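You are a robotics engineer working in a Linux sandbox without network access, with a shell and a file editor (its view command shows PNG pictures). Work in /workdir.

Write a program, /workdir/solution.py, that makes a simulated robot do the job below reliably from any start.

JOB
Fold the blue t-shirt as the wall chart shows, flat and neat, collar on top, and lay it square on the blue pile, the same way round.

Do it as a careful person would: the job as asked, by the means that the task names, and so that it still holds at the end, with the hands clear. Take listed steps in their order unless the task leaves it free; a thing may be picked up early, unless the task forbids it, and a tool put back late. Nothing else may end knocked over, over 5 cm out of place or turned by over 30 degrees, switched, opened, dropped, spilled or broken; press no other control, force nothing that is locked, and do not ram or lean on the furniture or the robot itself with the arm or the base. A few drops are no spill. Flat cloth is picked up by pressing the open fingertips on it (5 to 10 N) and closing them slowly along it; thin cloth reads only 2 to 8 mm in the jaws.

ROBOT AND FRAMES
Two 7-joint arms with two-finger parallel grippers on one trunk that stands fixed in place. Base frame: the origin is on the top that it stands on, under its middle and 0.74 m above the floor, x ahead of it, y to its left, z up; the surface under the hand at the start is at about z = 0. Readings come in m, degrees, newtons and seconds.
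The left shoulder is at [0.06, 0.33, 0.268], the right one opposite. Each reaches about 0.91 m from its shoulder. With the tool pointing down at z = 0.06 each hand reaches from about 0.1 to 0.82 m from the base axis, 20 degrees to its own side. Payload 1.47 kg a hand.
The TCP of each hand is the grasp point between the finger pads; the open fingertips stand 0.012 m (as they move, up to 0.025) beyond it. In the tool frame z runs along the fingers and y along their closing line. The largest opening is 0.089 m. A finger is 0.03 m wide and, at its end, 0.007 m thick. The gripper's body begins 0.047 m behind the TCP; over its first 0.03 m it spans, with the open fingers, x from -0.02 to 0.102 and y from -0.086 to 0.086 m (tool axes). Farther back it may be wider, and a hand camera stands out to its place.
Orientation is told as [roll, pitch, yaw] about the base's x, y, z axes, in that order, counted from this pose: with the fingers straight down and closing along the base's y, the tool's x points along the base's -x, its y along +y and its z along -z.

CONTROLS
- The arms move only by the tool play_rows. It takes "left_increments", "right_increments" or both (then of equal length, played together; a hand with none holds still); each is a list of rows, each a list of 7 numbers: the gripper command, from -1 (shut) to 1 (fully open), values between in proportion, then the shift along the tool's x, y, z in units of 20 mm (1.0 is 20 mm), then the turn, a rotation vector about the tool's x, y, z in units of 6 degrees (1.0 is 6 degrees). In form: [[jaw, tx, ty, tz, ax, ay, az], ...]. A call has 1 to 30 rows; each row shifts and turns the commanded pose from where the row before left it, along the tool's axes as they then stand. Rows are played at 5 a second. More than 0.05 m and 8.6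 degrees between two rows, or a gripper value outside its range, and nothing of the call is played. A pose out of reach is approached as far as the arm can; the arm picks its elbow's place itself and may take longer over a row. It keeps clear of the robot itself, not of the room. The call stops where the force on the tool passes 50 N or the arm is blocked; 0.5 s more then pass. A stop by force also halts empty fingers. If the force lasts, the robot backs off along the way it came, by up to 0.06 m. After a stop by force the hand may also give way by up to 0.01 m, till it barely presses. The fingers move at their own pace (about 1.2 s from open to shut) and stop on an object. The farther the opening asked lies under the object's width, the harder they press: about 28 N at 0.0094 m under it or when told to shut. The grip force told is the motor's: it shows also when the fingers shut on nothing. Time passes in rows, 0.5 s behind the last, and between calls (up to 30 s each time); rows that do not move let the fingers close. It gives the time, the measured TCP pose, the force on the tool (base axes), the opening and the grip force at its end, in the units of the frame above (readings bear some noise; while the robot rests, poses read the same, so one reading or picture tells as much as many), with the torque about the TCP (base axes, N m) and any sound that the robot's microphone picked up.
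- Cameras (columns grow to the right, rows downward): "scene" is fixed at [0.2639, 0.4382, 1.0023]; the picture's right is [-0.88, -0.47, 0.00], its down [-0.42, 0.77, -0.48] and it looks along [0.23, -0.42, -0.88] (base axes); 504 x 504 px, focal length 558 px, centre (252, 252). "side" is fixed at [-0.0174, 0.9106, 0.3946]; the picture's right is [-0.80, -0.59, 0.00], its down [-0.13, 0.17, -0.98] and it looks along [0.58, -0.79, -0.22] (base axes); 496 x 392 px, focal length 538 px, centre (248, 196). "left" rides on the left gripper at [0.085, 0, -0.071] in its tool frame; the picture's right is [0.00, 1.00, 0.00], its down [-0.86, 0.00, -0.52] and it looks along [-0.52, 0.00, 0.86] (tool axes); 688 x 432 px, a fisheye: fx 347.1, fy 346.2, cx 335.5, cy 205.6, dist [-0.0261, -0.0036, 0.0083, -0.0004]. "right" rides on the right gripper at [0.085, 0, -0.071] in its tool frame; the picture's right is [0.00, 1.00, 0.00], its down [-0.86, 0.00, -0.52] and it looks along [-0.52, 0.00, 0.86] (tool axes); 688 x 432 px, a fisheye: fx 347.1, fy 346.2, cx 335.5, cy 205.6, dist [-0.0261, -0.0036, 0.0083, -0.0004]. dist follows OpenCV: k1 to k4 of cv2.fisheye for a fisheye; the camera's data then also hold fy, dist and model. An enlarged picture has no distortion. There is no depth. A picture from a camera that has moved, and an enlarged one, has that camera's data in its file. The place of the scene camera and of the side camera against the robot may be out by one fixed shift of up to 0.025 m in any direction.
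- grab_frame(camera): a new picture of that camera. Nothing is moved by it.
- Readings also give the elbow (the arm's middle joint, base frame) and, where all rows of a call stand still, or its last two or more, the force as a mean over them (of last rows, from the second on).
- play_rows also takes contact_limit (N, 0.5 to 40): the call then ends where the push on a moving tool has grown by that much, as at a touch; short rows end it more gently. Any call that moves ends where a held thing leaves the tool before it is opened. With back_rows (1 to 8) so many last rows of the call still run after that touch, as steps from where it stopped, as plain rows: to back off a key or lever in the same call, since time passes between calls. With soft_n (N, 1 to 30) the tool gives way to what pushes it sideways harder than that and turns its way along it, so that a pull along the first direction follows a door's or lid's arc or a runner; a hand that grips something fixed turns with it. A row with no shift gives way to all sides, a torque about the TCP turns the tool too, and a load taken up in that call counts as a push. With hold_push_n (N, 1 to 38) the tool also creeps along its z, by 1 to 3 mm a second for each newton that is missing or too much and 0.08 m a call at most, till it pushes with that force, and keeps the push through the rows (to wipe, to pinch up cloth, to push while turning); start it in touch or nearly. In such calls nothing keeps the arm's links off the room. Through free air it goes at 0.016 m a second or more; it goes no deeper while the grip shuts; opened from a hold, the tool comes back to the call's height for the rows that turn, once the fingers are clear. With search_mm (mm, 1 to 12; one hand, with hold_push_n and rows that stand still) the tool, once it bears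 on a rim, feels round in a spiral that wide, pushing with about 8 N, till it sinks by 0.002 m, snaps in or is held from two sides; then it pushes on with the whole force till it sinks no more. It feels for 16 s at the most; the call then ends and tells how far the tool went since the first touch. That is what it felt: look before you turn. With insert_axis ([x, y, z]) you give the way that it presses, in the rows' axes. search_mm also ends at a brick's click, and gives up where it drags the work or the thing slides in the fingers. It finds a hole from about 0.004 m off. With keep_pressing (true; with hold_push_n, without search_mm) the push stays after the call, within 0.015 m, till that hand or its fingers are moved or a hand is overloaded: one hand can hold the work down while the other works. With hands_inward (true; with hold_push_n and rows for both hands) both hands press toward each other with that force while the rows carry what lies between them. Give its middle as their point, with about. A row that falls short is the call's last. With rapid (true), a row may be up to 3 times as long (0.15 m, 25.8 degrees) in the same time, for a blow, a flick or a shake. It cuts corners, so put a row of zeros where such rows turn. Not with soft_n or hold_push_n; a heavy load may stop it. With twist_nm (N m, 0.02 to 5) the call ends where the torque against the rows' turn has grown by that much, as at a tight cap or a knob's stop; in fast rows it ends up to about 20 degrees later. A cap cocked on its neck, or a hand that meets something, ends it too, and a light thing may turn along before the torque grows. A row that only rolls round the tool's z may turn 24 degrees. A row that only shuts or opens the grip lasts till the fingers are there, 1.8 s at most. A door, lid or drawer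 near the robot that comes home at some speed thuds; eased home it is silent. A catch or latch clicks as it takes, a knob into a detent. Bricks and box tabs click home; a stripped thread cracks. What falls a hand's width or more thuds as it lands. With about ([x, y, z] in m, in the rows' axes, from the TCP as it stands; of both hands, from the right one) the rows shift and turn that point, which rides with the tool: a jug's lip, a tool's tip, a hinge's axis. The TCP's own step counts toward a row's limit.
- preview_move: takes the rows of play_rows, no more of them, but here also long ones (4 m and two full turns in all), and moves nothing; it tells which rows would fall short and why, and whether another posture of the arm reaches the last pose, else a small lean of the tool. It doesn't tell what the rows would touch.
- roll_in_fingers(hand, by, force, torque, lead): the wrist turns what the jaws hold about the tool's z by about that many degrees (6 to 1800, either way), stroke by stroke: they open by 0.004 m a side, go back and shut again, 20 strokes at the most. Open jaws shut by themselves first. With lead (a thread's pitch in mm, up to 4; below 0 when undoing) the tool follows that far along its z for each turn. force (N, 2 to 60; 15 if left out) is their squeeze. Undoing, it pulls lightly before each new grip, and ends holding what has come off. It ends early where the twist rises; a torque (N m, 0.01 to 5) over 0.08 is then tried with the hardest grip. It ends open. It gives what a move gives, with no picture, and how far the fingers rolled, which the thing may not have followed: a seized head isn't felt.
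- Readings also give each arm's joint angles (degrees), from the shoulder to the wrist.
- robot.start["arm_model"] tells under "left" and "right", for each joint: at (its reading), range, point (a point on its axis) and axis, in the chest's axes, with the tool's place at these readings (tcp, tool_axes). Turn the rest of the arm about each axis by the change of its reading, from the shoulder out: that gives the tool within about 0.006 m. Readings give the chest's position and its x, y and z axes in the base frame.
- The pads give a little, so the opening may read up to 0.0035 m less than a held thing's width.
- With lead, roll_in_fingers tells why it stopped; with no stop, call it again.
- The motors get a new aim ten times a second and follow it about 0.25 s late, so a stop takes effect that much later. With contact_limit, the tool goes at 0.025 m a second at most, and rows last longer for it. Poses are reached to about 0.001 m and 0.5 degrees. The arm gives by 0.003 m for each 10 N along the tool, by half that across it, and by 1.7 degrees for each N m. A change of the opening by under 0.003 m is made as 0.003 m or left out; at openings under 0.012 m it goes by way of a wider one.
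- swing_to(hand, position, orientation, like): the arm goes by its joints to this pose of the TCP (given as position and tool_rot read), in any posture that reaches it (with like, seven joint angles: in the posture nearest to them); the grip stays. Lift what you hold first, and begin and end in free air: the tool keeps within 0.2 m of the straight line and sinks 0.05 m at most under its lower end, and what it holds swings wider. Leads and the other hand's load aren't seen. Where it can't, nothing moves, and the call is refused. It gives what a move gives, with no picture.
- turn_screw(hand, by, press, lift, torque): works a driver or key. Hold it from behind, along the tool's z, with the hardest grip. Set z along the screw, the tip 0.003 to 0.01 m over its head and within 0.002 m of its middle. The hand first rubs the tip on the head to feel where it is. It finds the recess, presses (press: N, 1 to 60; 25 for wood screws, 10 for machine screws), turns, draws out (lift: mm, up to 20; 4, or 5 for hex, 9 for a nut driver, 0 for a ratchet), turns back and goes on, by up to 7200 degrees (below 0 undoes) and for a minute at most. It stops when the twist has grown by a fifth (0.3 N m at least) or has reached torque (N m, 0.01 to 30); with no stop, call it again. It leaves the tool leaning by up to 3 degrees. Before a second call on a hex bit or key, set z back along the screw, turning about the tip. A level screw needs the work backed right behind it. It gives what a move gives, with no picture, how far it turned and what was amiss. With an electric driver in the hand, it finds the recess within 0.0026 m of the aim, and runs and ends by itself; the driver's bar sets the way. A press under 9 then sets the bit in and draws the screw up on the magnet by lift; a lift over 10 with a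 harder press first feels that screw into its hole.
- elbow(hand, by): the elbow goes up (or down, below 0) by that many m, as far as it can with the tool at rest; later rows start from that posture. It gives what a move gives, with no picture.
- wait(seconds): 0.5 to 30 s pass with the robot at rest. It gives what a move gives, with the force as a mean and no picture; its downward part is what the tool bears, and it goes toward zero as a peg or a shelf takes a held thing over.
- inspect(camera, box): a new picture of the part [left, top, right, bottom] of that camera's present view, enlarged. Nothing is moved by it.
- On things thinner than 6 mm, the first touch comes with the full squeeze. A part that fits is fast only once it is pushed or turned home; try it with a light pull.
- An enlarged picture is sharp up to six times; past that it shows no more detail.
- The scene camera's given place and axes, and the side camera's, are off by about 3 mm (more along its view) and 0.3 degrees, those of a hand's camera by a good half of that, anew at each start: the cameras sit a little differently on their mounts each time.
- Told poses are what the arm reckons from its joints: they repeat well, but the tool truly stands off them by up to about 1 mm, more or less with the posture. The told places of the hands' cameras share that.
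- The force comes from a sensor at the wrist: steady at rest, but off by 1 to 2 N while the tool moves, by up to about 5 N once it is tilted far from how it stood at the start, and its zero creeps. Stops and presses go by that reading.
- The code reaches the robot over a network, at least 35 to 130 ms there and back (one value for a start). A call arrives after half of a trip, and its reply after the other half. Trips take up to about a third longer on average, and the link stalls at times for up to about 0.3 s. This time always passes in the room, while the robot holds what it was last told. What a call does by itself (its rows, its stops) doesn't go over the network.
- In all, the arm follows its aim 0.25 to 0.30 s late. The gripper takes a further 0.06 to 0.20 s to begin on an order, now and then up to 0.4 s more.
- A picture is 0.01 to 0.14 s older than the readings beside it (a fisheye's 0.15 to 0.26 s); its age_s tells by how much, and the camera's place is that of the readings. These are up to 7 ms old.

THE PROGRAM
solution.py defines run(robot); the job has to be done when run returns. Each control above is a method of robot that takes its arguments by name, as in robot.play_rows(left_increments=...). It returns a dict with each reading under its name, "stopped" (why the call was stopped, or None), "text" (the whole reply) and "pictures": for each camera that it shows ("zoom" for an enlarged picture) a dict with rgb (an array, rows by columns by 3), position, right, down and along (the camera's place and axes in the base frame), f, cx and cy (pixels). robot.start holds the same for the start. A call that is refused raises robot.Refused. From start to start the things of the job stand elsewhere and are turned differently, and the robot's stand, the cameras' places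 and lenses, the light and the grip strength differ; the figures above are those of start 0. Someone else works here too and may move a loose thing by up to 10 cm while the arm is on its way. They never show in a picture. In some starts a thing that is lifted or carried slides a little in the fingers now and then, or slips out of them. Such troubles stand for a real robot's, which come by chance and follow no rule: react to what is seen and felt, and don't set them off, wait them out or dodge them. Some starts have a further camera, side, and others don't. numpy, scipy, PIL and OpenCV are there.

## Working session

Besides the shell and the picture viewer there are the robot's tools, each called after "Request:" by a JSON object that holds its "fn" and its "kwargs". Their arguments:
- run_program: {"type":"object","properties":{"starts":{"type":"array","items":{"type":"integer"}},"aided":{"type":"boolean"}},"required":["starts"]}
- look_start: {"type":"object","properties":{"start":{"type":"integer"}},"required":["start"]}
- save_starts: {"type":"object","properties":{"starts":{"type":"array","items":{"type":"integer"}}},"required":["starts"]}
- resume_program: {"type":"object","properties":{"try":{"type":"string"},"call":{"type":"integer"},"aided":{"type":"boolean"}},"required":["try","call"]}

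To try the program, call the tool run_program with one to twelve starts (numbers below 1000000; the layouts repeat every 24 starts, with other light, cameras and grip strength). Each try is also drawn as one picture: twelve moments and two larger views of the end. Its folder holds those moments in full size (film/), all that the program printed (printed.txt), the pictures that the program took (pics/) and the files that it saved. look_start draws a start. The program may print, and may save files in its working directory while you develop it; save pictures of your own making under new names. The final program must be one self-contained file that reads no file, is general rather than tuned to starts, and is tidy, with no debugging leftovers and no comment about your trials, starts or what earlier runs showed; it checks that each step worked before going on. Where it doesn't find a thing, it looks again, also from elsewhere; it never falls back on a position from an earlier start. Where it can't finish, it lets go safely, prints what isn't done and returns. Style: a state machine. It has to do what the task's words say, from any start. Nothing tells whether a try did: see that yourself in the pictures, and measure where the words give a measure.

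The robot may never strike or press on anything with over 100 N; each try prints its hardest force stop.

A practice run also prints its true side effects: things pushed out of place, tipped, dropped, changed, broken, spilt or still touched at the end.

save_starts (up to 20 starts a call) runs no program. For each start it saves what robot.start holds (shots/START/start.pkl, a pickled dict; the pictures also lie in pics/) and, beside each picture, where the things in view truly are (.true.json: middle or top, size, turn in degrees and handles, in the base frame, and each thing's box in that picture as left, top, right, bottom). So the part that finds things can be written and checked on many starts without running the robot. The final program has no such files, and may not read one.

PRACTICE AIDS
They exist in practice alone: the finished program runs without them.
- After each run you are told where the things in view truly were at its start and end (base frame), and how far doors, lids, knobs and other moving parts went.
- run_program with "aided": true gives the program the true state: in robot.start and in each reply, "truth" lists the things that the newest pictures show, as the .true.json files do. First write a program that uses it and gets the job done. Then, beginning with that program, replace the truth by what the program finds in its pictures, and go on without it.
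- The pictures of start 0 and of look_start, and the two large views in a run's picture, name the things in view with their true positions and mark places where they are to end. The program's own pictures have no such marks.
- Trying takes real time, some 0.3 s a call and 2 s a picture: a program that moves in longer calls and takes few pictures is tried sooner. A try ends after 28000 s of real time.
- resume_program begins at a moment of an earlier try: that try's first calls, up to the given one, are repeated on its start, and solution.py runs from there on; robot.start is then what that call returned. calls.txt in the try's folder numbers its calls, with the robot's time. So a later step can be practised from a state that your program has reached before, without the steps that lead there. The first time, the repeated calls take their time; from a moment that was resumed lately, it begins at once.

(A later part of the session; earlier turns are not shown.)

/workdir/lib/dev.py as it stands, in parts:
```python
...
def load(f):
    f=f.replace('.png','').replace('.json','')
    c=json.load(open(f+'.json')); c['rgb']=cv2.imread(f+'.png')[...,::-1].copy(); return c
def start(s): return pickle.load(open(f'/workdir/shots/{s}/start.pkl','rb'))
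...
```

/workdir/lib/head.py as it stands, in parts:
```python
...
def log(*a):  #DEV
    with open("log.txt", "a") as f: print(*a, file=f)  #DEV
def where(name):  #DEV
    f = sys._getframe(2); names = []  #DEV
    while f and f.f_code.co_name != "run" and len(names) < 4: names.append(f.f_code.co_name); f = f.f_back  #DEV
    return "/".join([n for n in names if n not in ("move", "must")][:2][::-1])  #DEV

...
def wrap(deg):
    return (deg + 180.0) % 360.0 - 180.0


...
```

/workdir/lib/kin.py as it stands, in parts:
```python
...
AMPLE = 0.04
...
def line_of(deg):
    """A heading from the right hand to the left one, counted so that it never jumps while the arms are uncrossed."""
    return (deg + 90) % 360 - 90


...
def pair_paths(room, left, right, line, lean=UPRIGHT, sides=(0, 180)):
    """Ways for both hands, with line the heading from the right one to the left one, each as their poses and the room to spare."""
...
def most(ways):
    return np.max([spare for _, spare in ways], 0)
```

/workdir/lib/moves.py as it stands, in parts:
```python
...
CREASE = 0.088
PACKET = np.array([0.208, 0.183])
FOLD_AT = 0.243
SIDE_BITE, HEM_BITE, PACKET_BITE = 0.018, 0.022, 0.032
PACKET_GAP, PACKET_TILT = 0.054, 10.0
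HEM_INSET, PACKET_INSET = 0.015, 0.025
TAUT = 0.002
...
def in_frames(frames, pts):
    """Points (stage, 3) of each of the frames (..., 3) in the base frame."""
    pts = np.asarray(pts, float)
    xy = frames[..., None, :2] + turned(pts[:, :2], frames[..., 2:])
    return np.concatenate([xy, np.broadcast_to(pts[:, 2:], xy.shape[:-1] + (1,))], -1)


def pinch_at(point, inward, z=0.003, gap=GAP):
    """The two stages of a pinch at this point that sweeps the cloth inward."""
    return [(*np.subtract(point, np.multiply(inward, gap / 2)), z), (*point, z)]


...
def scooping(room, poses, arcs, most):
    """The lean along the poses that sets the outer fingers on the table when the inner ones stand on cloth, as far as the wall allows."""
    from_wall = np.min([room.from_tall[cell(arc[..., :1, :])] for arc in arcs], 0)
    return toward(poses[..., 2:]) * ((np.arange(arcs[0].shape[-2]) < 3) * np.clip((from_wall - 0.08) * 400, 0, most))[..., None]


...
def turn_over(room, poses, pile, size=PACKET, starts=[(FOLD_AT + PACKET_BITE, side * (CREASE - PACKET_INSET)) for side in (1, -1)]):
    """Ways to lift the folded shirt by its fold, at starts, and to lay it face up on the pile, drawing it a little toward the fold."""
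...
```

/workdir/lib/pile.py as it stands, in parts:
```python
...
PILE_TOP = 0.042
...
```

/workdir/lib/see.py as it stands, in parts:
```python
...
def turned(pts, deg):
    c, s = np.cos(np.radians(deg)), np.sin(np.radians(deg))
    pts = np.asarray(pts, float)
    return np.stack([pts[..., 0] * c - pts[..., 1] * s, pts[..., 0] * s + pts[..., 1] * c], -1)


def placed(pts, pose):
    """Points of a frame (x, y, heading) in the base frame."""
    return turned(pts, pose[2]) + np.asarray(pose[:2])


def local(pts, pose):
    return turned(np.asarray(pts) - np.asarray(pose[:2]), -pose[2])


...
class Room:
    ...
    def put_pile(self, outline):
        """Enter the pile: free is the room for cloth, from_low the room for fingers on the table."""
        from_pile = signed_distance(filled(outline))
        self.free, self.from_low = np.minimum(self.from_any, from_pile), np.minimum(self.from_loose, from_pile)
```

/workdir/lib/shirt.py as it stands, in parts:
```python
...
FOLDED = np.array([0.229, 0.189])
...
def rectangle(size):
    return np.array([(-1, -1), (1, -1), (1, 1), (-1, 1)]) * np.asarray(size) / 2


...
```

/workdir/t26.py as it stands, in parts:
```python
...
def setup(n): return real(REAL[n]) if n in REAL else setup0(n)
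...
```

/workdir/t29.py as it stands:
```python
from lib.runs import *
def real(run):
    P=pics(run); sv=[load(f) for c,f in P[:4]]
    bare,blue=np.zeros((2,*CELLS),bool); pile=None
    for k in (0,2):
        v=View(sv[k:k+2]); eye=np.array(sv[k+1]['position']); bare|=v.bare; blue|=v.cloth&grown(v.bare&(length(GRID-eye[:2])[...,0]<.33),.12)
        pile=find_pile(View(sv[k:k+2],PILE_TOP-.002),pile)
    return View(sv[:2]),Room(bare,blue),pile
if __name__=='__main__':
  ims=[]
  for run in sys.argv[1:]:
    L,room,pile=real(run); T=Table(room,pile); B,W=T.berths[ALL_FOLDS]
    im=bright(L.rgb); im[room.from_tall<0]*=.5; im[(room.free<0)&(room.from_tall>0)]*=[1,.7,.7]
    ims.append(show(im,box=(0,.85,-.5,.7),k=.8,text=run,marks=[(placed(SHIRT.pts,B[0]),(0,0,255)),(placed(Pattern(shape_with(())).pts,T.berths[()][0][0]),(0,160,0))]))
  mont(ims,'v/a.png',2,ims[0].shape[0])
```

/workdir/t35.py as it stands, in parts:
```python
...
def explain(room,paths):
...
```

```bash
cd /workdir && export OMP_NUM_THREADS=1; S=300 C=3 python3 z.py 021 e 100:-1 104:-1 107:-1 111:-1 112:-1 113:-1 116:-1 117:-1 136:-1
```

```text
(no output)
```

```bash
cd /workdir && export OMP_NUM_THREADS=1; cat t35.py; for r in runs/021_*; do echo $r $(grep -m1 '^LOOK' $r/log.txt | cut -c1-50) $(grep BERTHS $r/log.txt | head -5 | awk -F'|' '{print $1}' | sed 's/BERTHS//; s/  */ /g' | tr '\n' ';'); done
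```

```text
from t26 import *
def explain(room,paths):
    cov={h:swept(h,q) for h,q in paths.items()}
    for h,q in paths.items():
        c=cov[h]; n=len(c)//3
        w=room.from_tall[cell(c)]-STOUT_RADII; r=from_robot(c[:,:8])-SLIM_RADII; b=length(c[:,BACK,:2]-SHOULDER[h][:2])[:,0]-.09
        f=lambda a:(round(float(a.min()),3),'leg',int(np.unravel_index(a.argmin(),a.shape)[0]%n-2),'ball',int(np.unravel_index(a.argmin(),a.shape)[-1]))
        d=stretch(h,q[:,:3],q[:,4:]); tw=q[:,3]-bearing_of(h,q[:,:3],q[:,4:]); eo=-SIDE[h]*tw+np.clip((.33-d)*1000,0,100)
        er=room.from_tall[cell(c[2:2+len(q),ELBOW])]-STOUT_RADII[ELBOW]
        print(' ',h,'wall',f(w),'robot',f(r),'back',f(b),'d',d.min().round(3),d.max().round(3),'tw',tw.min().round(),tw.max().round(),'elb',(np.minimum(er,.2)-.001*eo).min().round(3),'tilt',length(q[:,4:]).max().round(),'end',q[-1].round(2))
    if len(cov)==2:
        a,b=cov.values(); D=np.linalg.norm(a[:,:,None]-b[:,None],axis=-1)-RADII[:,None]-RADII; k=np.unravel_index(D.argmin(),D.shape); print('  apart',D.min().round(3),'leg',k[0]%n-2,'balls',k[1:])
if __name__=='__main__':
  for n,pose in ((19,[.62,.145,180.9]),(11,[.54,.35,220]),(11,[.54,-.03,170])):
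    L,room,pile=setup(n); room.put_pile(placed(rectangle(FOLDED+.015),pile))
    W=sorted(turn_over(room,np.array(pose),pile),key=lambda w:-w[1])
    for p,s in W[:2]: print(n,s.round(3)); explain(room,p)
runs/021_start100 LOOK 18 pile [ 0.263 -0.101 3.446] area 0.0338 [[ () 463 [ 0.62 0.13 180. ] -0.000 ; (0,) 437 [ 0.52 0.13 180. ] -0.005 ; (1, 0) 455 [ 0.6 0.25 180. ] -0.022 ; (-1, 0) 395 [ 0.52 0.13 180. ] -0.006 ; (1, -1, 0) 435 [ 0.6 0.25 180. ] -0.024 ;
runs/021_start104 LOOK 18 pile [ 0.232 0.025 24.116] area 0.0337 [[ () 463 [ 0.74 0.21 170. ] -0.004 ; (0,) 415 [ 0.6 0.23 170. ] -0.029 ; (1, 0) 415 [ 0.56 0.19 140. ] -0.052 ; (-1, 0) 360 [ 0.56 0.27 280. ] -0.056 ; (1, -1, 0) 434 [ 0.58 0.09 120. ] -0.118 ;
runs/021_start106 LOOK 18 pile [ 0.286 -0.123 -28.803] area 0.0352 () 463 [ 0.62 -0.17 120. ] -0.500 ; (0,) 437 [ 0.66 0.03 160. ] -0.500 ; (1, 0) 420 [ 0.24 0.37 300. ] -0.500 ; (-1, 0) 389 [ 0.62 0.03 160. ] -0.500 ; (1, -1, 0) 396 [ 0.32 0.41 300. ] -0.500 ;
runs/021_start107 LOOK 18 pile [ 0.285 -0.256 -8.659] area 0.0337 [[ () 462 [ 0.54 0.21 200. ] -0.002 ; (0,) 463 [ 0.3 -0.11 90. ] -0.068 ; (1, 0) 460 [ 0.3 -0.11 90. ] -0.073 ; (-1, 0) 463 [ 0.24 -0.11 90. ] -0.076 ; (1, -1, 0) 442 [ 0.32 -0.11 90. ] -0.094 ;
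runs/021_start111 LOOK 18 pile [ 0.304 -0.085 9.859] area 0.0354 [[ () 463 [ 0.68 0.21 190. ] -0.000 ; (0,) 456 [ 0.62 0.15 180. ] -0.000 ; (1, 0) 463 [ 0.6 0.19 170. ] -0.003 ; (-1, 0) 417 [ 0.58 0.19 190. ] -0.001 ; (1, -1, 0) 456 [ 0.6 0.25 180. ] -0.019 ;
runs/021_start112 LOOK 18 pile [ 0.486 -0.083 17.361] area 0.0334 [[ () 463 [ 0.6 0.17 190. ] -0.003 ; (0,) 448 [ 0.34 0.21 240. ] -0.047 ; (1, 0) 438 [ 0.2 0.17 260. ] -0.095 ; (-1, 0) 438 [ 0.14 -0.17 80. ] -0.084 ; (1, -1, 0) 463 [ 0.44 0.21 210. ] -0.173 ;
runs/021_start113 LOOK 18 pile [ 0.434 -0.183 -9.399] area 0.0347 [[ () 463 [ 0.62 -0.07 140. ] -0.000 ; (0,) 463 [ 0.58 0.07 180. ] -0.000 ; (1, 0) 463 [ 0.56 0.21 190. ] -0.001 ; (-1, 0) 463 [ 0.58 0.07 180. ] -0.000 ; (1, -1, 0) 461 [ 0.54 0.13 180. ] -0.002 ;
runs/021_start116 LOOK 18 pile [ 0.388 -0.125 31.466] area 0.0354 [[ () 463 [ 0.72 0.15 180. ] -0.000 ; (0,) 463 [ 0.52 0.19 210. ] -0.003 ; (1, 0) 463 [ 0.6 0.19 180. ] -0.010 ; (-1, 0) 462 [ 0.56 0.17 200. ] -0.008 ; (1, -1, 0) 463 [ 0.56 0.23 190. ] -0.028 ;
runs/021_start117 LOOK 18 pile [ 0.288 -0.088 -14.592] area 0.0348 () 463 [ 0.68 0.09 170. ] -0.000 ; (0,) 430 [ 0.58 0.17 180. ] -0.001 ; (1, 0) 448 [ 0.6 0.25 180. ] -0.017 ; (-1, 0) 361 [ 0.58 0.15 180. ] -0.011 ; (1, -1, 0) 393 [ 0.62 0.25 180. ] -0.028 ;
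runs/021_start121 LOOK 18 pile [ 0.491 -0.089 69.123] area 0.0335 [[ () 463 [ 0.38 0.27 250. ] -0.005 ; (0,) 444 [ 0.36 0.19 250. ] -0.012 ; (1, 0) 368 [ 0.26 0.27 250. ] -0.048 ; (-1, 0) 389 [ 0.42 0.23 240. ] -0.044 ; (1, -1, 0) 439 [ 0.44 0.27 220. ] -0.120 ;
runs/021_start136 LOOK 18 pile [ 0.486 -0.084 17.203] area 0.033 [[0 () 463 [ 0.6 0.17 190. ] -0.003 ; (0,) 447 [ 0.32 0.23 250. ] -0.048 ; (1, 0) 439 [ 0.2 0.17 260. ] -0.090 ; (-1, 0) 439 [ 0.44 0.17 220. ] -0.099 ; (1, -1, 0) 463 [ 0.44 0.21 210. ] -0.179 ;
runs/021_start97 LOOK 18 pile [ 0.485 -0.09 69.284] area 0.0335 [[ () 463 [ 0.38 0.27 250. ] -0.006 ; (0,) 438 [ 0.36 0.19 250. ] -0.016 ; (1, 0) 362 [ 0.26 0.27 250. ] -0.063 ; (-1, 0) 389 [ 0.42 0.23 240. ] -0.050 ; (1, -1, 0) 440 [ 0.44 0.27 220. ] -0.147 ;
```

```bash
cd /workdir && export OMP_NUM_THREADS=1; S=0.16 N=330 C=3 python3 z.py 021 e 100:-1 104:-1 107:-1 111:-1 112:-1 113:-1 116:-1 117:-1 136:-1
```

```text
(no output)
```

View /workdir/v/e.png

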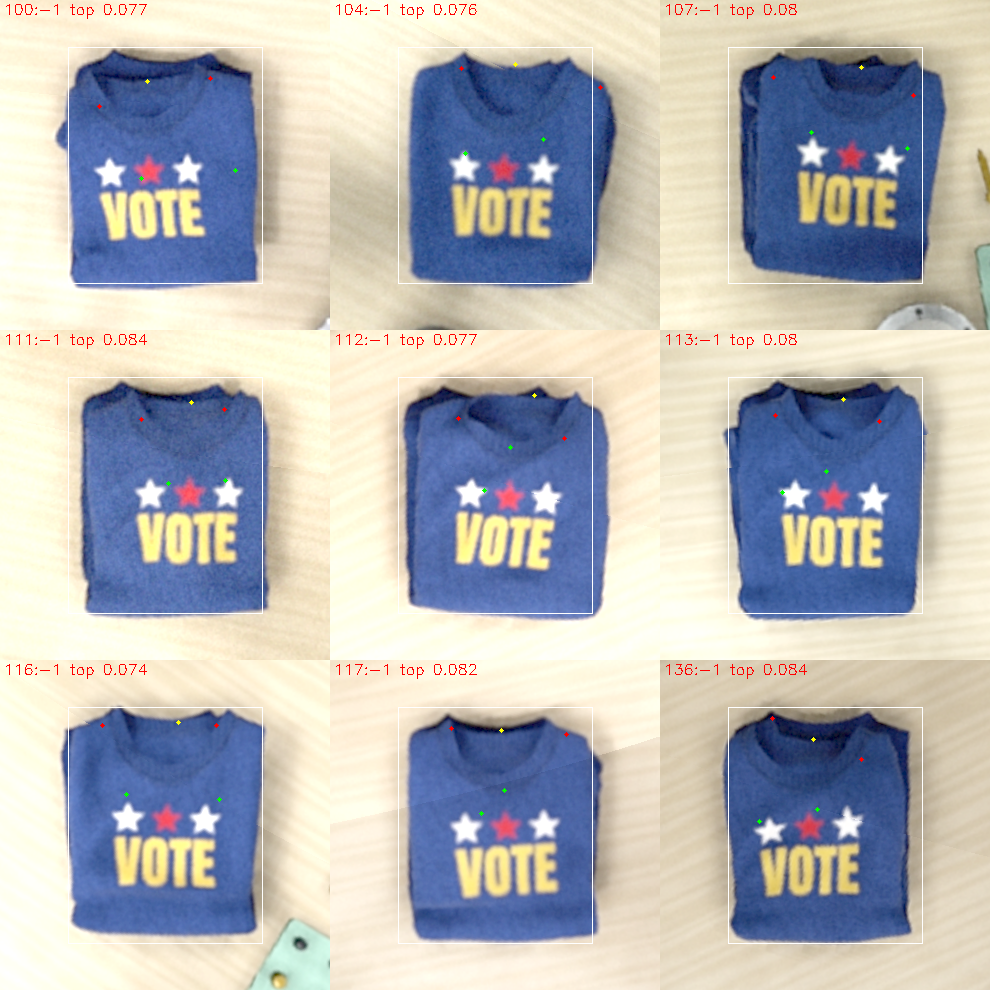

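```bash
cd /workdir && export OMP_NUM_THREADS=1; sed -i "s/^REAL={n%24:f'020_start{n}'.*$/&; REAL.update({n%24:f'021_start{n}' for n in (97,112,104,107,116,117,100,106,111,113)})/" lib/dev.py; cat t26.py | head -30; cat > t37.py <<'E'
from t35 import *
for n,pose in ((10,[.62,.145,180.]),):
    L,room,pile=setup(n); room.put_pile(placed(rectangle(FOLDED+.015),pile)); print(pile)
    W=sorted(turn_over(room,np.array(pose),pile),key=lambda w:-w[1])
    for p,s in W[:4]: print(n,s.round(3)); explain(room,p); print(p['left'].round(2),p['right'].round(2))
E
python3 t37.py | head -70
```

```text
from t29 import *
from t12 import setup as setup0
REAL={n%24:f'020_start{n}' for n in (72,73,74,75,78,80,81,83,85,88,91,94)}; REAL.update({4:'018_start52',5:'018_start53',7:'018_start55',12:'018_start60',14:'018_start62'})
def setup(n): return real(REAL[n]) if n in REAL else setup0(n)
def route(T,pose,folds):
    out=[]; pose=np.array(pose,float)
    for _ in range(14):
        P=pose[None]; w=T.worth(P,folds)[0]; D=T.draws(P,folds)[:,0]+T.holds(P,folds)
        if D.max()>w+1e-6:
            i,j=np.unravel_index(D.argmax(),D.shape); pose=T.berths[folds][0][j]; out.append(f"draw{leading_edges(folds)[i][0]}->{pose.round(2).tolist()} fit {T.fit(shape_with(folds),pose):.3f}"); continue
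        if not folds: out.append(f"turn {most(turn_over(T.room,P,T.pile))[0]:.3f}"); break
        o=[(merit(w_)[0]+T.prospect(P,without(folds,f))[0],f,most(w_)[0]) for f in without(folds,HEM_FOLD) or folds for w_ in [side_fold(T.room,P,f) if f else hem_fold(T.room,P)]]
        _,f,sp=max(o); out.append(f"fold{f} {sp:.3f}"); folds=without(folds,f)
    return ' | '.join(out)
if __name__=='__main__':
  for n in map(int,[a for a in sys.argv[1:] if a!='v']):
    L,room,pile=setup(n); t=time.time(); T=Table(room,pile); print('==',n,round(time.time()-t),'s pile',pile)
    if 'v' in sys.argv:
        for folds,(B,W) in T.berths.items():
            print(folds,' '.join(f"[{B[k][0]:.2f},{B[k][1]:.2f},{B[k][2]:.0f}]{W[k]:.3f}" for h in np.unique(B[:,2]) for k in [np.argmax(B[:,2]==h)] if W[k]>-.3).replace('0.','.'))
    B,W=T.berths[ALL_FOLDS]; print(B[0],W[[0,10,40]],'fit',T.fit(shape_with(ALL_FOLDS),B[0]).round(3),route(T,B[0],ALL_FOLDS),flush=True)Traceback (most recent call last):
  File "/workdir/t37.py", line 3, in <module>
    L,room,pile=setup(n); room.put_pile(placed(rectangle(FOLDED+.015),pile)); print(pile)
                ~~~~~^^^
  File "/workdir/t26.py", line 4, in setup
    def setup(n): return real(REAL[n]) if n in REAL else setup0(n)
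                                                         ~~~~~~^^^
  File "/workdir/t12.py", line 6, in setup
    L=View(sv[:2]); pile=find_pile(View(sv[:2],0.038)); bare=L.bare|(View(sv[2:]).bare if len(sv)>2 else (GRID[...,1]<-.25)&(GRID[...,1]>-.45)&(GRID[...,0]<.55))
           ~~^^^^
TypeError: 'NoneType' object is not subscriptable
```

```bash
cd /workdir && export OMP_NUM_THREADS=1; sed -i "3d" t26.py; python3 t37.py | head -70
```

```text
[  0.28   -0.124 -29.463]
10 -0.005
  left wall (0.214, 'leg', 5, 'ball', 1) robot (0.075, 'leg', 3, 'ball', 2) back (0.138, 'leg', -2, 'ball', 0) d 0.219 0.587 tw 99.0 115.0 elb 0.207 tilt 24.0 end [  0.24  -0.03   0.06  60.54  -6.89 -12.19]
  right wall (0.135, 'leg', 5, 'ball', 2) robot (0.048, 'leg', 7, 'ball', 7) back (0.152, 'leg', 7, 'ball', 9) d 0.196 0.423 tw -155.0 -122.0 elb 0.254 tilt 17.0 end [  0.18  -0.14   0.06 -96.97  -4.49  -6.04]
  apart 0.047 leg 8 balls (np.int64(4), np.int64(4))
[[  0.37   0.21   0.01  90.   -10.   -14.  ]
 [  0.34   0.21   0.01  90.   -10.   -14.  ]
 [  0.34   0.21   0.03  90.   -10.   -14.  ]
 [  0.23   0.21   0.14  90.   -10.73 -10.7 ]
 [  0.19   0.21   0.28  90.   -23.84  -5.41]
 [  0.45  -0.15   0.28  60.54  -6.89 -12.19]
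 [  0.43  -0.14   0.24  60.54  -6.89 -12.19]
 [  0.3   -0.06   0.1   60.54  -6.89 -12.19]
 [  0.24  -0.03   0.06  60.54  -6.89 -12.19]] [[   0.37    0.08    0.01  -90.    -10.     14.  ]
 [   0.34    0.08    0.01  -90.    -10.     14.  ]
 [   0.34    0.08    0.03  -90.    -10.     14.  ]
 [   0.23    0.08    0.14  -90.      0.     14.  ]
 [   0.19    0.08    0.28  -87.17   -1.37   14.  ]
 [   0.39   -0.26    0.28 -119.46    6.89   12.19]
 [   0.37   -0.25    0.24 -119.46    6.89   12.19]
 [   0.24   -0.17    0.1  -119.46   -5.01    4.07]
 [   0.18   -0.14    0.06  -96.97   -4.49   -6.04]]
10 -0.006
  left wall (0.196, 'leg', 5, 'ball', 1) robot (0.063, 'leg', 3, 'ball', 7) back (0.121, 'leg', 3, 'ball', 5) d 0.201 0.61 tw 109.0 131.0 elb 0.225 tilt 11.0 end [ 0.24 -0.03  0.06 60.54  0.    0.  ]
  right wall (0.139, 'leg', 5, 'ball', 2) robot (0.043, 'leg', 7, 'ball', 7) back (0.146, 'leg', 7, 'ball', 9) d 0.19 0.472 tw -155.0 -132.0 elb 0.255 tilt 10.0 end [  0.18  -0.14   0.06 -96.22  -3.11  -5.13]
  apart 0.007 leg 9 balls (np.int64(6), np.int64(6))
[[  0.37   0.21   0.    90.   -10.     0.  ]
 [  0.34   0.21   0.    90.   -10.     0.  ]
 [  0.34   0.21   0.02  90.   -10.     0.  ]
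 [  0.23   0.21   0.14  90.     0.     0.  ]
 [  0.19   0.21   0.28  90.    -9.13   6.66]
 [  0.45  -0.15   0.28  60.54   0.     0.  ]
 [  0.43  -0.14   0.23  60.54   0.     0.  ]
 [  0.3   -0.06   0.1   60.54   0.     0.  ]
 [  0.24  -0.03   0.06  60.54   0.     0.  ]] [[   0.37    0.08    0.    -90.    -10.      0.  ]
 [   0.34    0.08    0.    -90.    -10.      0.  ]
 [   0.34    0.08    0.02  -90.    -10.      0.  ]
 [   0.23    0.08    0.14  -87.98    0.      0.  ]
 [   0.19    0.08    0.28  -83.86   -1.37    0.  ]
 [   0.39   -0.26    0.28 -119.46    0.      0.  ]
 [   0.37   -0.25    0.23 -119.46    0.      0.  ]
 [   0.24   -0.17    0.1  -113.5     0.      0.  ]
 [   0.18   -0.14    0.06  -96.22   -3.11   -5.13]]
10 -0.024
  left wall (0.214, 'leg', 5, 'ball', 1) robot (0.075, 'leg', 3, 'ball', 2) back (0.138, 'leg', -2, 'ball', 0) d 0.219 0.587 tw 99.0 115.0 elb 0.207 tilt 24.0 end [  0.24  -0.03   0.06  60.54  -6.89 -12.19]
  right wall (0.135, 'leg', 5, 'ball', 1) robot (0.048, 'leg', 7, 'ball', 7) back (0.152, 'leg', 7, 'ball', 9) d 0.196 0.423 tw 3.0 58.0 elb 0.074 tilt 17.0 end [ 0.18 -0.14  0.06 60.54 -4.49 -6.04]
  apart -0.012 leg 8 balls (np.int64(4), np.int64(3))
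[[  0.37   0.21   0.01  90.   -10.   -14.  ]
 [  0.34   0.21   0.01  90.   -10.   -14.  ]
 [  0.34   0.21   0.03  90.   -10.   -14.  ]
 [  0.23   0.21   0.14  90.   -10.73 -10.7 ]
 [  0.19   0.21   0.28  90.   -23.84  -5.41]
 [  0.45  -0.15   0.28  60.54  -6.89 -12.19]
 [  0.43  -0.14   0.24  60.54  -6.89 -12.19]
 [  0.3   -0.06   0.1   60.54  -6.89 -12.19]
 [  0.24  -0.03   0.06  60.54  -6.89 -12.19]] [[  0.37   0.08   0.01  90.   -10.    14.  ]
 [  0.34   0.08   0.01  90.   -10.    14.  ]
 [  0.34   0.08   0.03  90.   -10.    14.  ]
 [  0.23   0.08   0.14  90.     0.    14.  ]
 [  0.19   0.08   0.28  90.    -1.37  14.  ]
 [  0.39  -0.26   0.28  60.54   6.89  12.19]
 [  0.37  -0.25   0.24  60.54   6.89  12.19]
 [  0.24  -0.17   0.1   60.54  -5.01   4.07]
 [  0.18  -0.14   0.06  60.54  -4.49  -6.04]]
10 -0.042
  left wall (0.213, 'leg', 5, 'ball', 3) robot (0.075, 'leg', 3, 'ball', 1) back (0.138, 'leg', -2, 'ball', 0) d 0.219 0.587 tw -81.0 -65.0 elb 0.027 tilt 24.0 end [   0.24   -0.03    0.06 -119.46   -6.89  -12.19]
  right wall (0.135, 'leg', 5, 'ball', 2) robot (0.048, 'leg', 7, 'ball', 7) back (0.152, 'leg', 7, 'ball', 9) d 0.196 0.423 tw -155.0 -122.0 elb 0.254 tilt 17.0 end [  0.18  -0.14   0.06 -96.97  -4.49  -6.04]
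  apart -0.021 leg 8 balls (np.int64(3), np.int64(4))
[[   0.37    0.21    0.01  -90.    -10.    -14.  ]
 [   0.34    0.21    0.01  -90.    -10.    -14.  ]
```

```bash
cd /workdir && export OMP_NUM_THREADS=1; cat > t38.py <<'E'
from t35 import *
print([j['range'] for j in start(0)['arm_model']['right']['joints']] if isinstance(start(0)['arm_model']['right'],dict) and 'joints' in start(0)['arm_model']['right'] else start(0)['arm_model']['right'])
def turn2(room, poses, pile, extra, size=PACKET, starts=[(FOLD_AT + PACKET_BITE, side * (CREASE - PACKET_INSET)) for side in (1, -1)]):
    hang = size[0] + 0.026 - PACKET_BITE
    high = hang + PILE_TOP + 0.035
    rest, drag = -0.083, 0.04
    poses, pile = np.broadcast_arrays(poses, pile)
    arcs = []
    for (u, v), side in zip(starts, (1, -1)):
        wide = v + side * TAUT
        up = pinch_at((u, v), (1, 0), 0.004, PACKET_GAP) + [(u + 0.01, wide, 0.025), (u + 0.55 * hang, wide, 0.7 * hang), (u + 0.75 * hang, wide, high)]
        down = [(rest + hang + drag, -wide, high), (rest + hang + drag - 0.02, -wide, PILE_TOP + hang - 0.01),
                (rest + drag + 0.03, -wide, PILE_TOP + 0.054), (rest, -wide, PILE_TOP + 0.014)]
        arcs.append(np.concatenate([in_frames(poses, up), in_frames(pile, down)], -2))
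    lines = np.where(np.arange(9) < 5, line_of(poses[..., 2:] - 90), line_of(pile[..., 2:] + 90))
    ways = []
    for paths, spare in pair_paths(room, *arcs[::-1], lines, scooping(room, poses, arcs, PACKET_TILT)+turned(extra,pile[...,2:])*(np.arange(9)>4)[:,None]):
        askew = np.max([np.abs(q[..., -1, 3] - q[..., 0, 3] - lines[..., -1] + lines[..., 0]) for q in paths.values()], 0)
        ways.append((paths, np.minimum(spare, AMPLE - 0.002 * askew)))
    return ways
if __name__=='__main__':
  L,room,pile=setup(15); room.from_low=room.from_loose*0+1; room.from_tall=room.from_tall*0+1; room.shy*=0
  xs=np.arange(.22,.52,.04); ys=np.arange(-.28,.05,.04)
  for h in (-45,-30,-15,0,30,70):
    print('heading',h,' none | side- | side+ | back | fwd')
    piles=np.array([[[x,y,h] for y in ys] for x in xs]).reshape(-1,3)
    R=[most(turn2(room,np.array([.64,.18,180.]),piles,e)).reshape(len(xs),-1) for e in ((0,0),(0,-12),(0,12),(-18,0),(18,0))]
    for i in range(len(xs)):
        if R[0][i].min()<.01: print(f'{xs[i]:.2f}',' | '.join(' '.join(f'{v*1000:3.0f}' for v in np.maximum(r[i],-.099)) for r in R))
E
python3 t38.py | cut -c1-600; python3 - <<'E'
import json,glob
for n in range(24):
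    try: T=json.load(open(f'/workdir/shots/{n}/pics/000_scene.true.json'))['things']
    except Exception as e: print(n,'none'); continue
    print(n,[(t.get('centre') or t.get('middle'),t.get('turn',t.get('yaw'))) for t in T if t['name'].startswith('folded blue')][:1],end='; ')
E
```

```text
{'at': [29.39, 9.4, 11.47, 97.73, -1.95, 73.07, -138.71], 'range': [[-175.0, 175.0], [-116.0, 118.0], [-175.0, 175.0], [-3.0, 181.0], [-175.0, 175.0], [-95.0, 178.0], [-175.0, 175.0]], 'point': [[0.06, -0.33, 0.0], [0.06, -0.33, 0.0], [0.1017, -0.3065, 0.2891], [0.1408, -0.2725, 0.2807], [0.4057, -0.0434, 0.255], [0.4057, -0.0434, 0.255], [0.4628, 0.0067, 0.158]], 'axis': [[0.0, 0.0, 1.0], [-0.4908, 0.8713, 0.0], [0.1424, 0.0802, 0.9866], [-0.6519, 0.7576, 0.0325], [0.7189, 0.6311, -0.2914], [-0.6598, 0.7515, -0.0001], [-0.0001, -0.0002, -1.0]], 'slides': [False, False, False, False, False, Fa
heading -45  none | side- | side+ | back | fwd
0.22 -34 -32 -32 -32 -26  -2  17   9  -4 | -71 -46 -30   0  23  24  24  19  21 | -99 -48 -63 -62 -60 -51 -47 -32 -27 | -11 -15   2 -51 -29 -22   3  19  16 | -25 -26 -30 -32 -32 -23   2 -20   6
0.26  -3 -48 -37 -31 -21  10  24  24  24 | -33 -13   1  16  24  24  24  24  24 | -95 -56 -62 -64 -65 -47  -7  24  17 |   9  12  21   9 -13  -6  18  24  24 | -35 -36 -36 -22 -14  10  19  13  24
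0.30  24 -10 -15 -19   3  24  24  24  24 |  24   7  12  24  24  24  24  24  24 |  18  23 -64 -46 -45 -31   7  24  24 |  24  24  24  24   4  11  24  24  24 | -38 -38 -29 -13  10  24  24  24  24
0.34  24  24   7  -5  13  24  24  24  24 |  26  21  24  24  24  24  24  24  24 |  24  24 -19 -15 -27  -5  23  24  24 |  26  26  26  25  17  24  24  24  24 | -47 -29 -23   3  24  24  24  24  24
0.50 -33  19  25  24  24  24  24  24  24 | -33  18  23  24  24  24  24  24  23 | -35  19  24  26  24  24  24  24  24 | -99 -99 -67  13  26  25  24  24  24 |   1  15  22  24  24  24  24  24  24
heading -30  none | side- | side+ | back | fwd
0.22 -21 -15 -31 -35 -32 -17  11  21   5 | -11 -60 -19  -1  14  24  24  23  24 | -22 -99 -33 -63 -67 -56 -45  -7   9 | -11   3   1  19  19   0  -1  24  24 | -99 -37 -36 -36 -23   1  -4 -20 -44
0.26  14  18  17 -16 -18  -2  20  24  24 |  18  24  11   5  17  24  24  24  24 |  15  -5  13 -62 -45 -36 -26   6  24 |  15  19  18  24  25  20  11  24  24 | -99 -34 -35 -33 -24   2  19   9  10
0.30  24  24  24  23   3   5  24  24  24 |  24  24  24  16  24  24  24  24  24 |  26  23  24  24   3 -10 -17  23  24 |  26  26  26  26  26  25  24  24  24 |  24 -44 -35 -31 -12  13  24  24  24
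heading -15  none | side- | side+ | back | fwd
0.22 -11 -15   6  24  -7  -5  -7   3  12 | -11  -4  12  14   4  13  23  19  16 | -22  -8 -47   8   3 -64 -13  -8  -2 | -11  -6  17  17  24  26  25  24  24 | -99 -99 -32 -35 -33 -27 -29 -16 -13
0.26  20  24  24  24  24  21  10  24  24 |  20  24  24  24  24  24  24  24  24 |  18  26  17  24  24  24  17   5  18 |  10  21  26  26  26  26  26  26  24 | -22 -21 -29 -32 -35 -18 -26 -21 -23
heading 0  none | side- | side+ | back | fwd
0.22  -5  -2  11  14  20  24  24  24  24 |  -5  -2  15  20  24  25  24  24  22 | -10  -6   7  11  15  20  22  24  24 |  -6  -4  13  26  26  26  26  26  26 | -22 -99 -99 -33 -33 -16 -14   2 -14
heading 30  none | side- | side+ | back | fwd
0.22 -21   2  15  15  15   5   5  15  11 | -21   8  15  15  -6 -23   9  -7 -45 | -33 -13  15  15  15  15  15  15  15 | -16  15  15  15  15  15  15  15  -1 | -59 -15  -8   4  15  -7 -44 -20  -4
0.26 -21  13  15  15  15  15  15  15  15 | -14  15  15  15  15  15  15   5 -26 | -21   3  15  15  15  15  15  15  15 |   7  15  15  15  15  15  15  15  11 | -97 -17  15  15  15  15  10   9  15
0.30   8  15  15  15  15  15  15  15  15 |  11  15  15  15  15  15  15  15 -17 |   8  15  15  15  15  15  15  15  15 |  15  15  15  15  15  15  15  15  20 | -53  -5  15  15  15  15  15  15  15
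heading 70  none | side- | side+ | back | fwd
0.22 -99 -52 -39 -38 -38 -38 -49 -66 -64 | -99 -41 -39 -38 -38 -47 -77 -82 -74 | -44 -35 -33 -33 -33 -33 -33 -33 -46 | -40 -40 -40 -40 -40 -64 -77 -69 -79 | -88 -88 -88 -88 -37 -37 -37 -37 -51
0.26 -55 -40 -39 -38 -38 -38 -38 -55 -66 | -97 -46 -39 -38 -38 -38 -71 -89 -80 | -33 -33 -33 -33 -33 -33 -33 -33 -33 | -40 -40 -40 -40 -40 -40 -58 -58 -54 | -88 -88 -88 -61 -37 -37 -37 -37 -42
0.30 -39 -39 -38 -38 -38 -38 -38 -38 -49 | -54 -44 -38 -38 -38 -38 -52 -79 -85 | -33 -33 -33 -33 -33 -33 -33 -33 -32 | -40 -40 -40 -40 -40 -39 -37 -32 -26 | -70 -65 -52 -45 -37 -37 -37 -37 -37
0.34 -38 -38 -38 -38 -38 -38 -38 -38 -35 | -43 -39 -38 -38 -38 -38 -38 -51 -65 | -33 -33 -33 -33 -33 -33 -33 -33 -30 | -40 -40 -40 -40 -40 -38 -33 -28 -19 | -37 -37 -37 -37 -37 -37 -37 -37 -37
0.38 -38 -38 -38 -38 -38 -38 -38 -37 -34 | -38 -38 -38 -38 -38 -38 -38 -38 -34 | -33 -33 -33 -33 -33 -34 -34 -32 -29 | -40 -40 -40 -41 -40 -36 -30 -23 -15 | -37 -37 -37 -37 -37 -37 -37 -37 -37
0.42 -38 -38 -38 -38 -38 -39 -39 -35 -31 | -38 -38 -38 -38 -38 -38 -38 -36 -32 | -33 -33 -35 -36 -37 -36 -34 -31 -32 | -40 -42 -43 -42 -38 -34 -27 -20 -18 | -37 -37 -37 -37 -37 -37 -37 -37 -37
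0.46 -38 -38 -40 -41 -42 -40 -38 -32 -26 | -38 -38 -38 -38 -38 -39 -38 -33 -28 | -39 -40 -40 -40 -38 -36 -35 -37 -37 | -46 -46 -44 -41 -36 -30 -24 -23 -21 | -37 -37 -37 -37 -37 -37 -37 -38 -37
0.50 -43 -44 -44 -44 -43 -40 -35 -29 -29 | -38 -38 -38 -40 -40 -39 -36 -31 -22 | -46 -45 -43 -41 -40 -40 -42 -43 -41 | -50 -47 -43 -39 -32 -30 -29 -27 -22 | -37 -37 -37 -37 -37 -38 -39 -39 -37
0 [([0.416, -0.092, 0.031], -121.0)]; 1 [([0.488, -0.092, 0.031], -21.0)]; 2 [([0.538, -0.122, 0.031], -57.0)]; 3 [([0.306, -0.183, 0.031], -61.0)]; 4 [([0.266, -0.102, 0.031], -86.0)]; 5 [([0.368, -0.229, 0.031], -78.0)]; 6 [([0.248, -0.057, 0.031], -95.0)]; 7 [([0.314, -0.188, 0.031], -102.0)]; 8 [([0.234, 0.021, 0.031], -66.0)]; 9 [([0.352, -0.251, 0.031], -68.0)]; 10 [([0.282, -0.124, 0.031], -120.0)]; 11 [([0.286, -0.261, 0.031], -98.0)]; 12 [([0.285, -0.182, 0.031], -95.0)]; 13 [([0.275, -0.232, 0.031], -120.0)]; 14 [([0.317, -0.242, 0.031], -100.0)]; 15 [([0.308, -0.093, 0.031], -81.0)]; 16 [([0.489, -0.086, 0.031], -72.0)]; 17 [([0.436, -0.186, 0.031], -99.0)]; 18 [([0.273, -0.269, 0.031], -84.0)]; 19 [([0.253, -0.094, 0.031], -84.0)]; 20 [([0.393, -0.13, 0.031], -59.0)]; 21 [([0.289, -0.093, 0.031], -105.0)]; 22 [([0.371, -0.184, 0.031], -87.0)]; 23 [([0.314, -0.238, 0.031], -112.0)]; 
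```

```bash
cd /workdir && export OMP_NUM_THREADS=1; cat lib/runs.py; cat t27.py; cat > t39.py <<'E'
from lib.runs import *
num=lambda s:np.array([float(x) for x in re.findall(r'-?\d+\.?\d*(?:e-?\d+)?',s)])
for d in sorted(glob.glob('runs/02[01]_start*')):
    L=[l for l in open(d+'/log.txt') if l[0]!='#']
    k=[i for i,l in enumerate(L) if l.startswith('TURN')]
    if not k: continue
    k=k[-1]; pk=[l for l in L[:k] if l.startswith('PACKET')][-1]; lk=[l for l in L[:k] if l.startswith('LOOK')][-1]
    g=re.findall(r'\[[^\[\]]*\]',pk); fold=num(g[0]); size=num(g[2])
    m=re.search(r'(\[\[.*\]\]) (\[.*\]) (\S+) (\S+)',lk); C=np.array(ast.literal_eval(m[1])); N=np.array(ast.literal_eval(m[2]))
    pile=num(re.findall(r'\[[^\[\]]*\]',L[k])[1])
    end=ast.literal_eval([l for l in L[k:] if l.startswith('END')][0][4:]); T=[t for t in end if t['name']=='blue t-shirt'][0]
    n0=local(N[:2],fold); n1=local(T['neck'][:2],pile); on=[l for l in L[k:] if l.startswith('ONPILE')][0]
    h0=local(C[:2,:2],fold); h1=local(np.array(T['own_corners'])[:2,:2],pile)
    print(d[5:],'pk',np.round(fold[2]),'pile',pile.round(2),'turnby',round(wrap(pile[2]-fold[2]+180)),'neck y before',round(-n0[1]*1000),'after',round(n1[1]*1000),'diff',round((n1[1]+n0[1])*1000),'hem dy',np.round((h1[:,1]+h0[:,1])*1000),'len',round(n0[0]*1000),round(n1[0]*1000),num(on)[:3],'draws',sum(l.startswith('PACKET') for l in L)-1)
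E
python3 t39.py
```

```text
from lib.dev import *
def pics(run):
    fs=sorted(f for f in glob.glob(f'/workdir/runs/{run}/pics/*.json') if not os.path.basename(f).startswith('000') and 'true' not in f)
    fs.sort(key=lambda f:int(os.path.basename(f).split('_')[0]))
    return [(int(os.path.basename(f).split('_')[0])-k-1,f) for k,f in enumerate(fs)]
def nums(l): return [np.array(x.replace(',',' ').split(),float) for x in re.findall(r'\[([-\d\. ,e]*)\]',l)]
def events(run):
    P=pics(run); out=[]; n=0; k=0
    for l in open(f'/workdir/runs/{run}/log.txt'):
        if l[0]=='#': n=int(l.split()[0][1:]); k+=l.split()[3].endswith('/pictures')
        if l.startswith(('LOOK','END')):
            m=re.search(r'(\[\[.*\]\]) (\[.*\]) (\S+) (\S+)',l) if l[0]=='L' else None
            T=(np.array(ast.literal_eval(m[1])),np.array(ast.literal_eval(m[2])),float(m[3]),float(m[4])) if m else None
            if l[0]=='E':
                t=[t for t in ast.literal_eval(l[4:]) if t['name']=='blue t-shirt']
                if t: t=t[0]; T=(np.array(t['own_corners']),np.array(t['neck']),t['lies_open'],t['top_z'])
            out.append(dict(n=n,pair=[f for c,f in P[k-2:k]],T=T,lines=[l],calls=[],pile=nums(l)[0] if l[0]=='L' else out[-1]['pile']))
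        elif out: out[-1]['calls' if l[0]=='#' else 'lines'].append(l); 
    return out
def tile(run,i,e,k=0.8,box=(0.05,0.78,-0.3,0.55)):
    v=View([load(f) for f in e['pair']]); T=e['T']
    marks=[(T[0][0],(0,0,255)),(T[0][1],(0,0,255)),(T[0][2],(0,255,0)),(T[0][3],(0,255,0)),(T[1],(0,255,255))] if T else []
    marks=[(p[:2],c) for p,c in marks]; a=[]; sc=''
    for l in e['lines']:
        w=l.split()
        if w[0]=='JUDGE': sc=w[1][:4]
        if w[0] in('RELAY','FOLD'): a.append(' '.join(w[1:2]) if w[0]=='RELAY' else 'F'+w[1])
        elif w[0] in('STRING','DRAW','TURN','SHIFT','LOST','MISSED','MISHAP'): a.append(w[0][:4])
    for l in e['calls']:
        if '/take' in l or ' take ' in l:
            for m in re.finditer(r'\| [lr] \[([^\]]*)\] \[[^\]]*\] F\[[^\]]*\] w([\d\.]+)',l):
                p=np.array(m[1].split(),float)
                if float(m[2])<20 and p[2]<0.08: marks.append((p[:2],(255,255,255)))
    return show(bright(v.rgb),box=box,k=k,marks=marks,text=f'{run[9:]} i{i} #{e["n"]} {sc}\n'+' '.join(a))
from lib.runs import *
for d in sorted(glob.glob(f'runs/{sys.argv[1]}_start*')):
    L=open(d+'/log.txt').read().split('\n')
    for l in L:
        if l.startswith('PACKET'): pk=nums(l)
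        if l.startswith('TURN'): tn=nums(l)
        if l.startswith('END'):
            T=ast.literal_eval(l[4:]); s=[t for t in T if t['name']=='blue t-shirt'][0]; P=[t for t in T if t['name']!='blue t-shirt']
            pile=np.r_[P[0]['centre'][:2],P[0]['yaw']+90] if P else tn[1]
            C=local(np.array(s['corners'])[:,:2],pile); C=C[np.lexsort((C[:,1],C[:,0]>0))]
            print(d[-2:],'est',(local(tn[1][:2],pile)*1000).round(),round(wrap(tn[1][2]-pile[2]),1),'size',pk[2],'corners',*(C*1000).round().astype(int).tolist(),'neck',(local(s['neck'][:2],pile)*1000).round(),'mid',(local(s['centre'][:2],pile)*1000).round(),'top',s['top_z'])
020_start72 pk -170.0 pile [  0.41  -0.09 -30.9 ] turnby -41 neck y before -4 after 7 diff 11 hem dy [ 12. -23.] len 201 88 [-0.009  0.008  3.251] draws 0
020_start74 pk -136.0 pile [ 0.54 -0.13 33.12] turnby -11 neck y before 1 after -11 diff -11 hem dy [11. -4.] len 195 86 [-0.006 -0.007 -2.618] draws 0
020_start75 pk 179.0 pile [ 0.3  -0.18 28.55] turnby 30 neck y before -10 after -8 diff 2 hem dy [29. -1.] len 217 105 [-0.001 -0.016 -1.9  ] draws 1
020_start78 pk 109.0 pile [ 0.25 -0.06 -4.93] turnby 66 neck y before 3 after -1 diff -4 hem dy [ 31. -17.] len 190 79 [-0.018  0.01  -6.141] draws 0
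020_start81 pk -177.0 pile [ 0.35 -0.25 22.04] turnby 19 neck y before -5 after -7 diff -1 hem dy [ 42. -16.] len 209 93 [-0.003  0.002 -0.645] draws 0
020_start85 pk 182.0 pile [  0.28  -0.23 -29.54] turnby -32 neck y before -10 after -10 diff 0 hem dy [ 21. -23.] len 194 86 [-0.008 -0.001  1.337] draws 0
020_start91 pk 181.0 pile [ 0.25 -0.09  6.23] turnby 5 neck y before -12 after -10 diff 2 hem dy [ -0. -15.] len 194 75 [-0.027 -0.003  1.744] draws 0
020_start94 pk 181.0 pile [ 0.37 -0.19  2.51] turnby 1 neck y before -5 after 4 diff 9 hem dy [ 27. -17.] len 210 95 [ 0.001 -0.006  5.983] draws 0
021_start100 pk 182.0 pile [ 0.27 -0.1   4.1 ] turnby 2 neck y before 11 after 16 diff 6 hem dy [ 33. -14.] len 190 78 [-0.013  0.009  1.903] draws 0
021_start104 pk 159.0 pile [ 0.23  0.02 24.28] turnby 45 neck y before 7 after -14 diff -21 hem dy [ 20. -40.] len 200 103 [-0.001 -0.004 -1.72 ] draws 5
021_start107 pk 121.0 pile [ 0.29 -0.26 -8.5 ] turnby 51 neck y before -2 after -28 diff -26 hem dy [ 35. -31.] len 204 94 [ 0.003 -0.017 -6.45 ] draws 1
021_start111 pk -168.0 pile [ 0.31 -0.09  9.29] turnby -2 neck y before -22 after -19 diff 3 hem dy [ -6. -11.] len 196 89 [-0.004 -0.02   0.433] draws 0
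021_start112 pk -115.0 pile [ 0.49 -0.09 17.64] turnby -47 neck y before -12 after -36 diff -24 hem dy [  2. -19.] len 205 97 [-0.007 -0.008 -4.628] draws 0
021_start113 pk -169.0 pile [ 0.43 -0.18 -8.8 ] turnby -20 neck y before -16 after -17 diff -2 hem dy [  6. -13.] len 194 93 [-0.007 -0.007 -3.911] draws 0
021_start116 pk -163.0 pile [ 0.39 -0.13 31.49] turnby 14 neck y before -10 after -14 diff -3 hem dy [26. -9.] len 192 95 [-0.002 -0.001 -3.72 ] draws 0
021_start117 pk 181.0 pile [  0.29  -0.09 -14.3 ] turnby -15 neck y before -2 after -3 diff -1 hem dy [ 16. -28.] len 195 93 [-0.006 -0.011  3.988] draws 0
021_start136 pk 212.0 pile [ 0.48 -0.08 18.53] turnby -14 neck y before 1 after 7 diff 6 hem dy [ 16. -14.] len 187 81 [-0.008  0.009  0.184] draws 1
```

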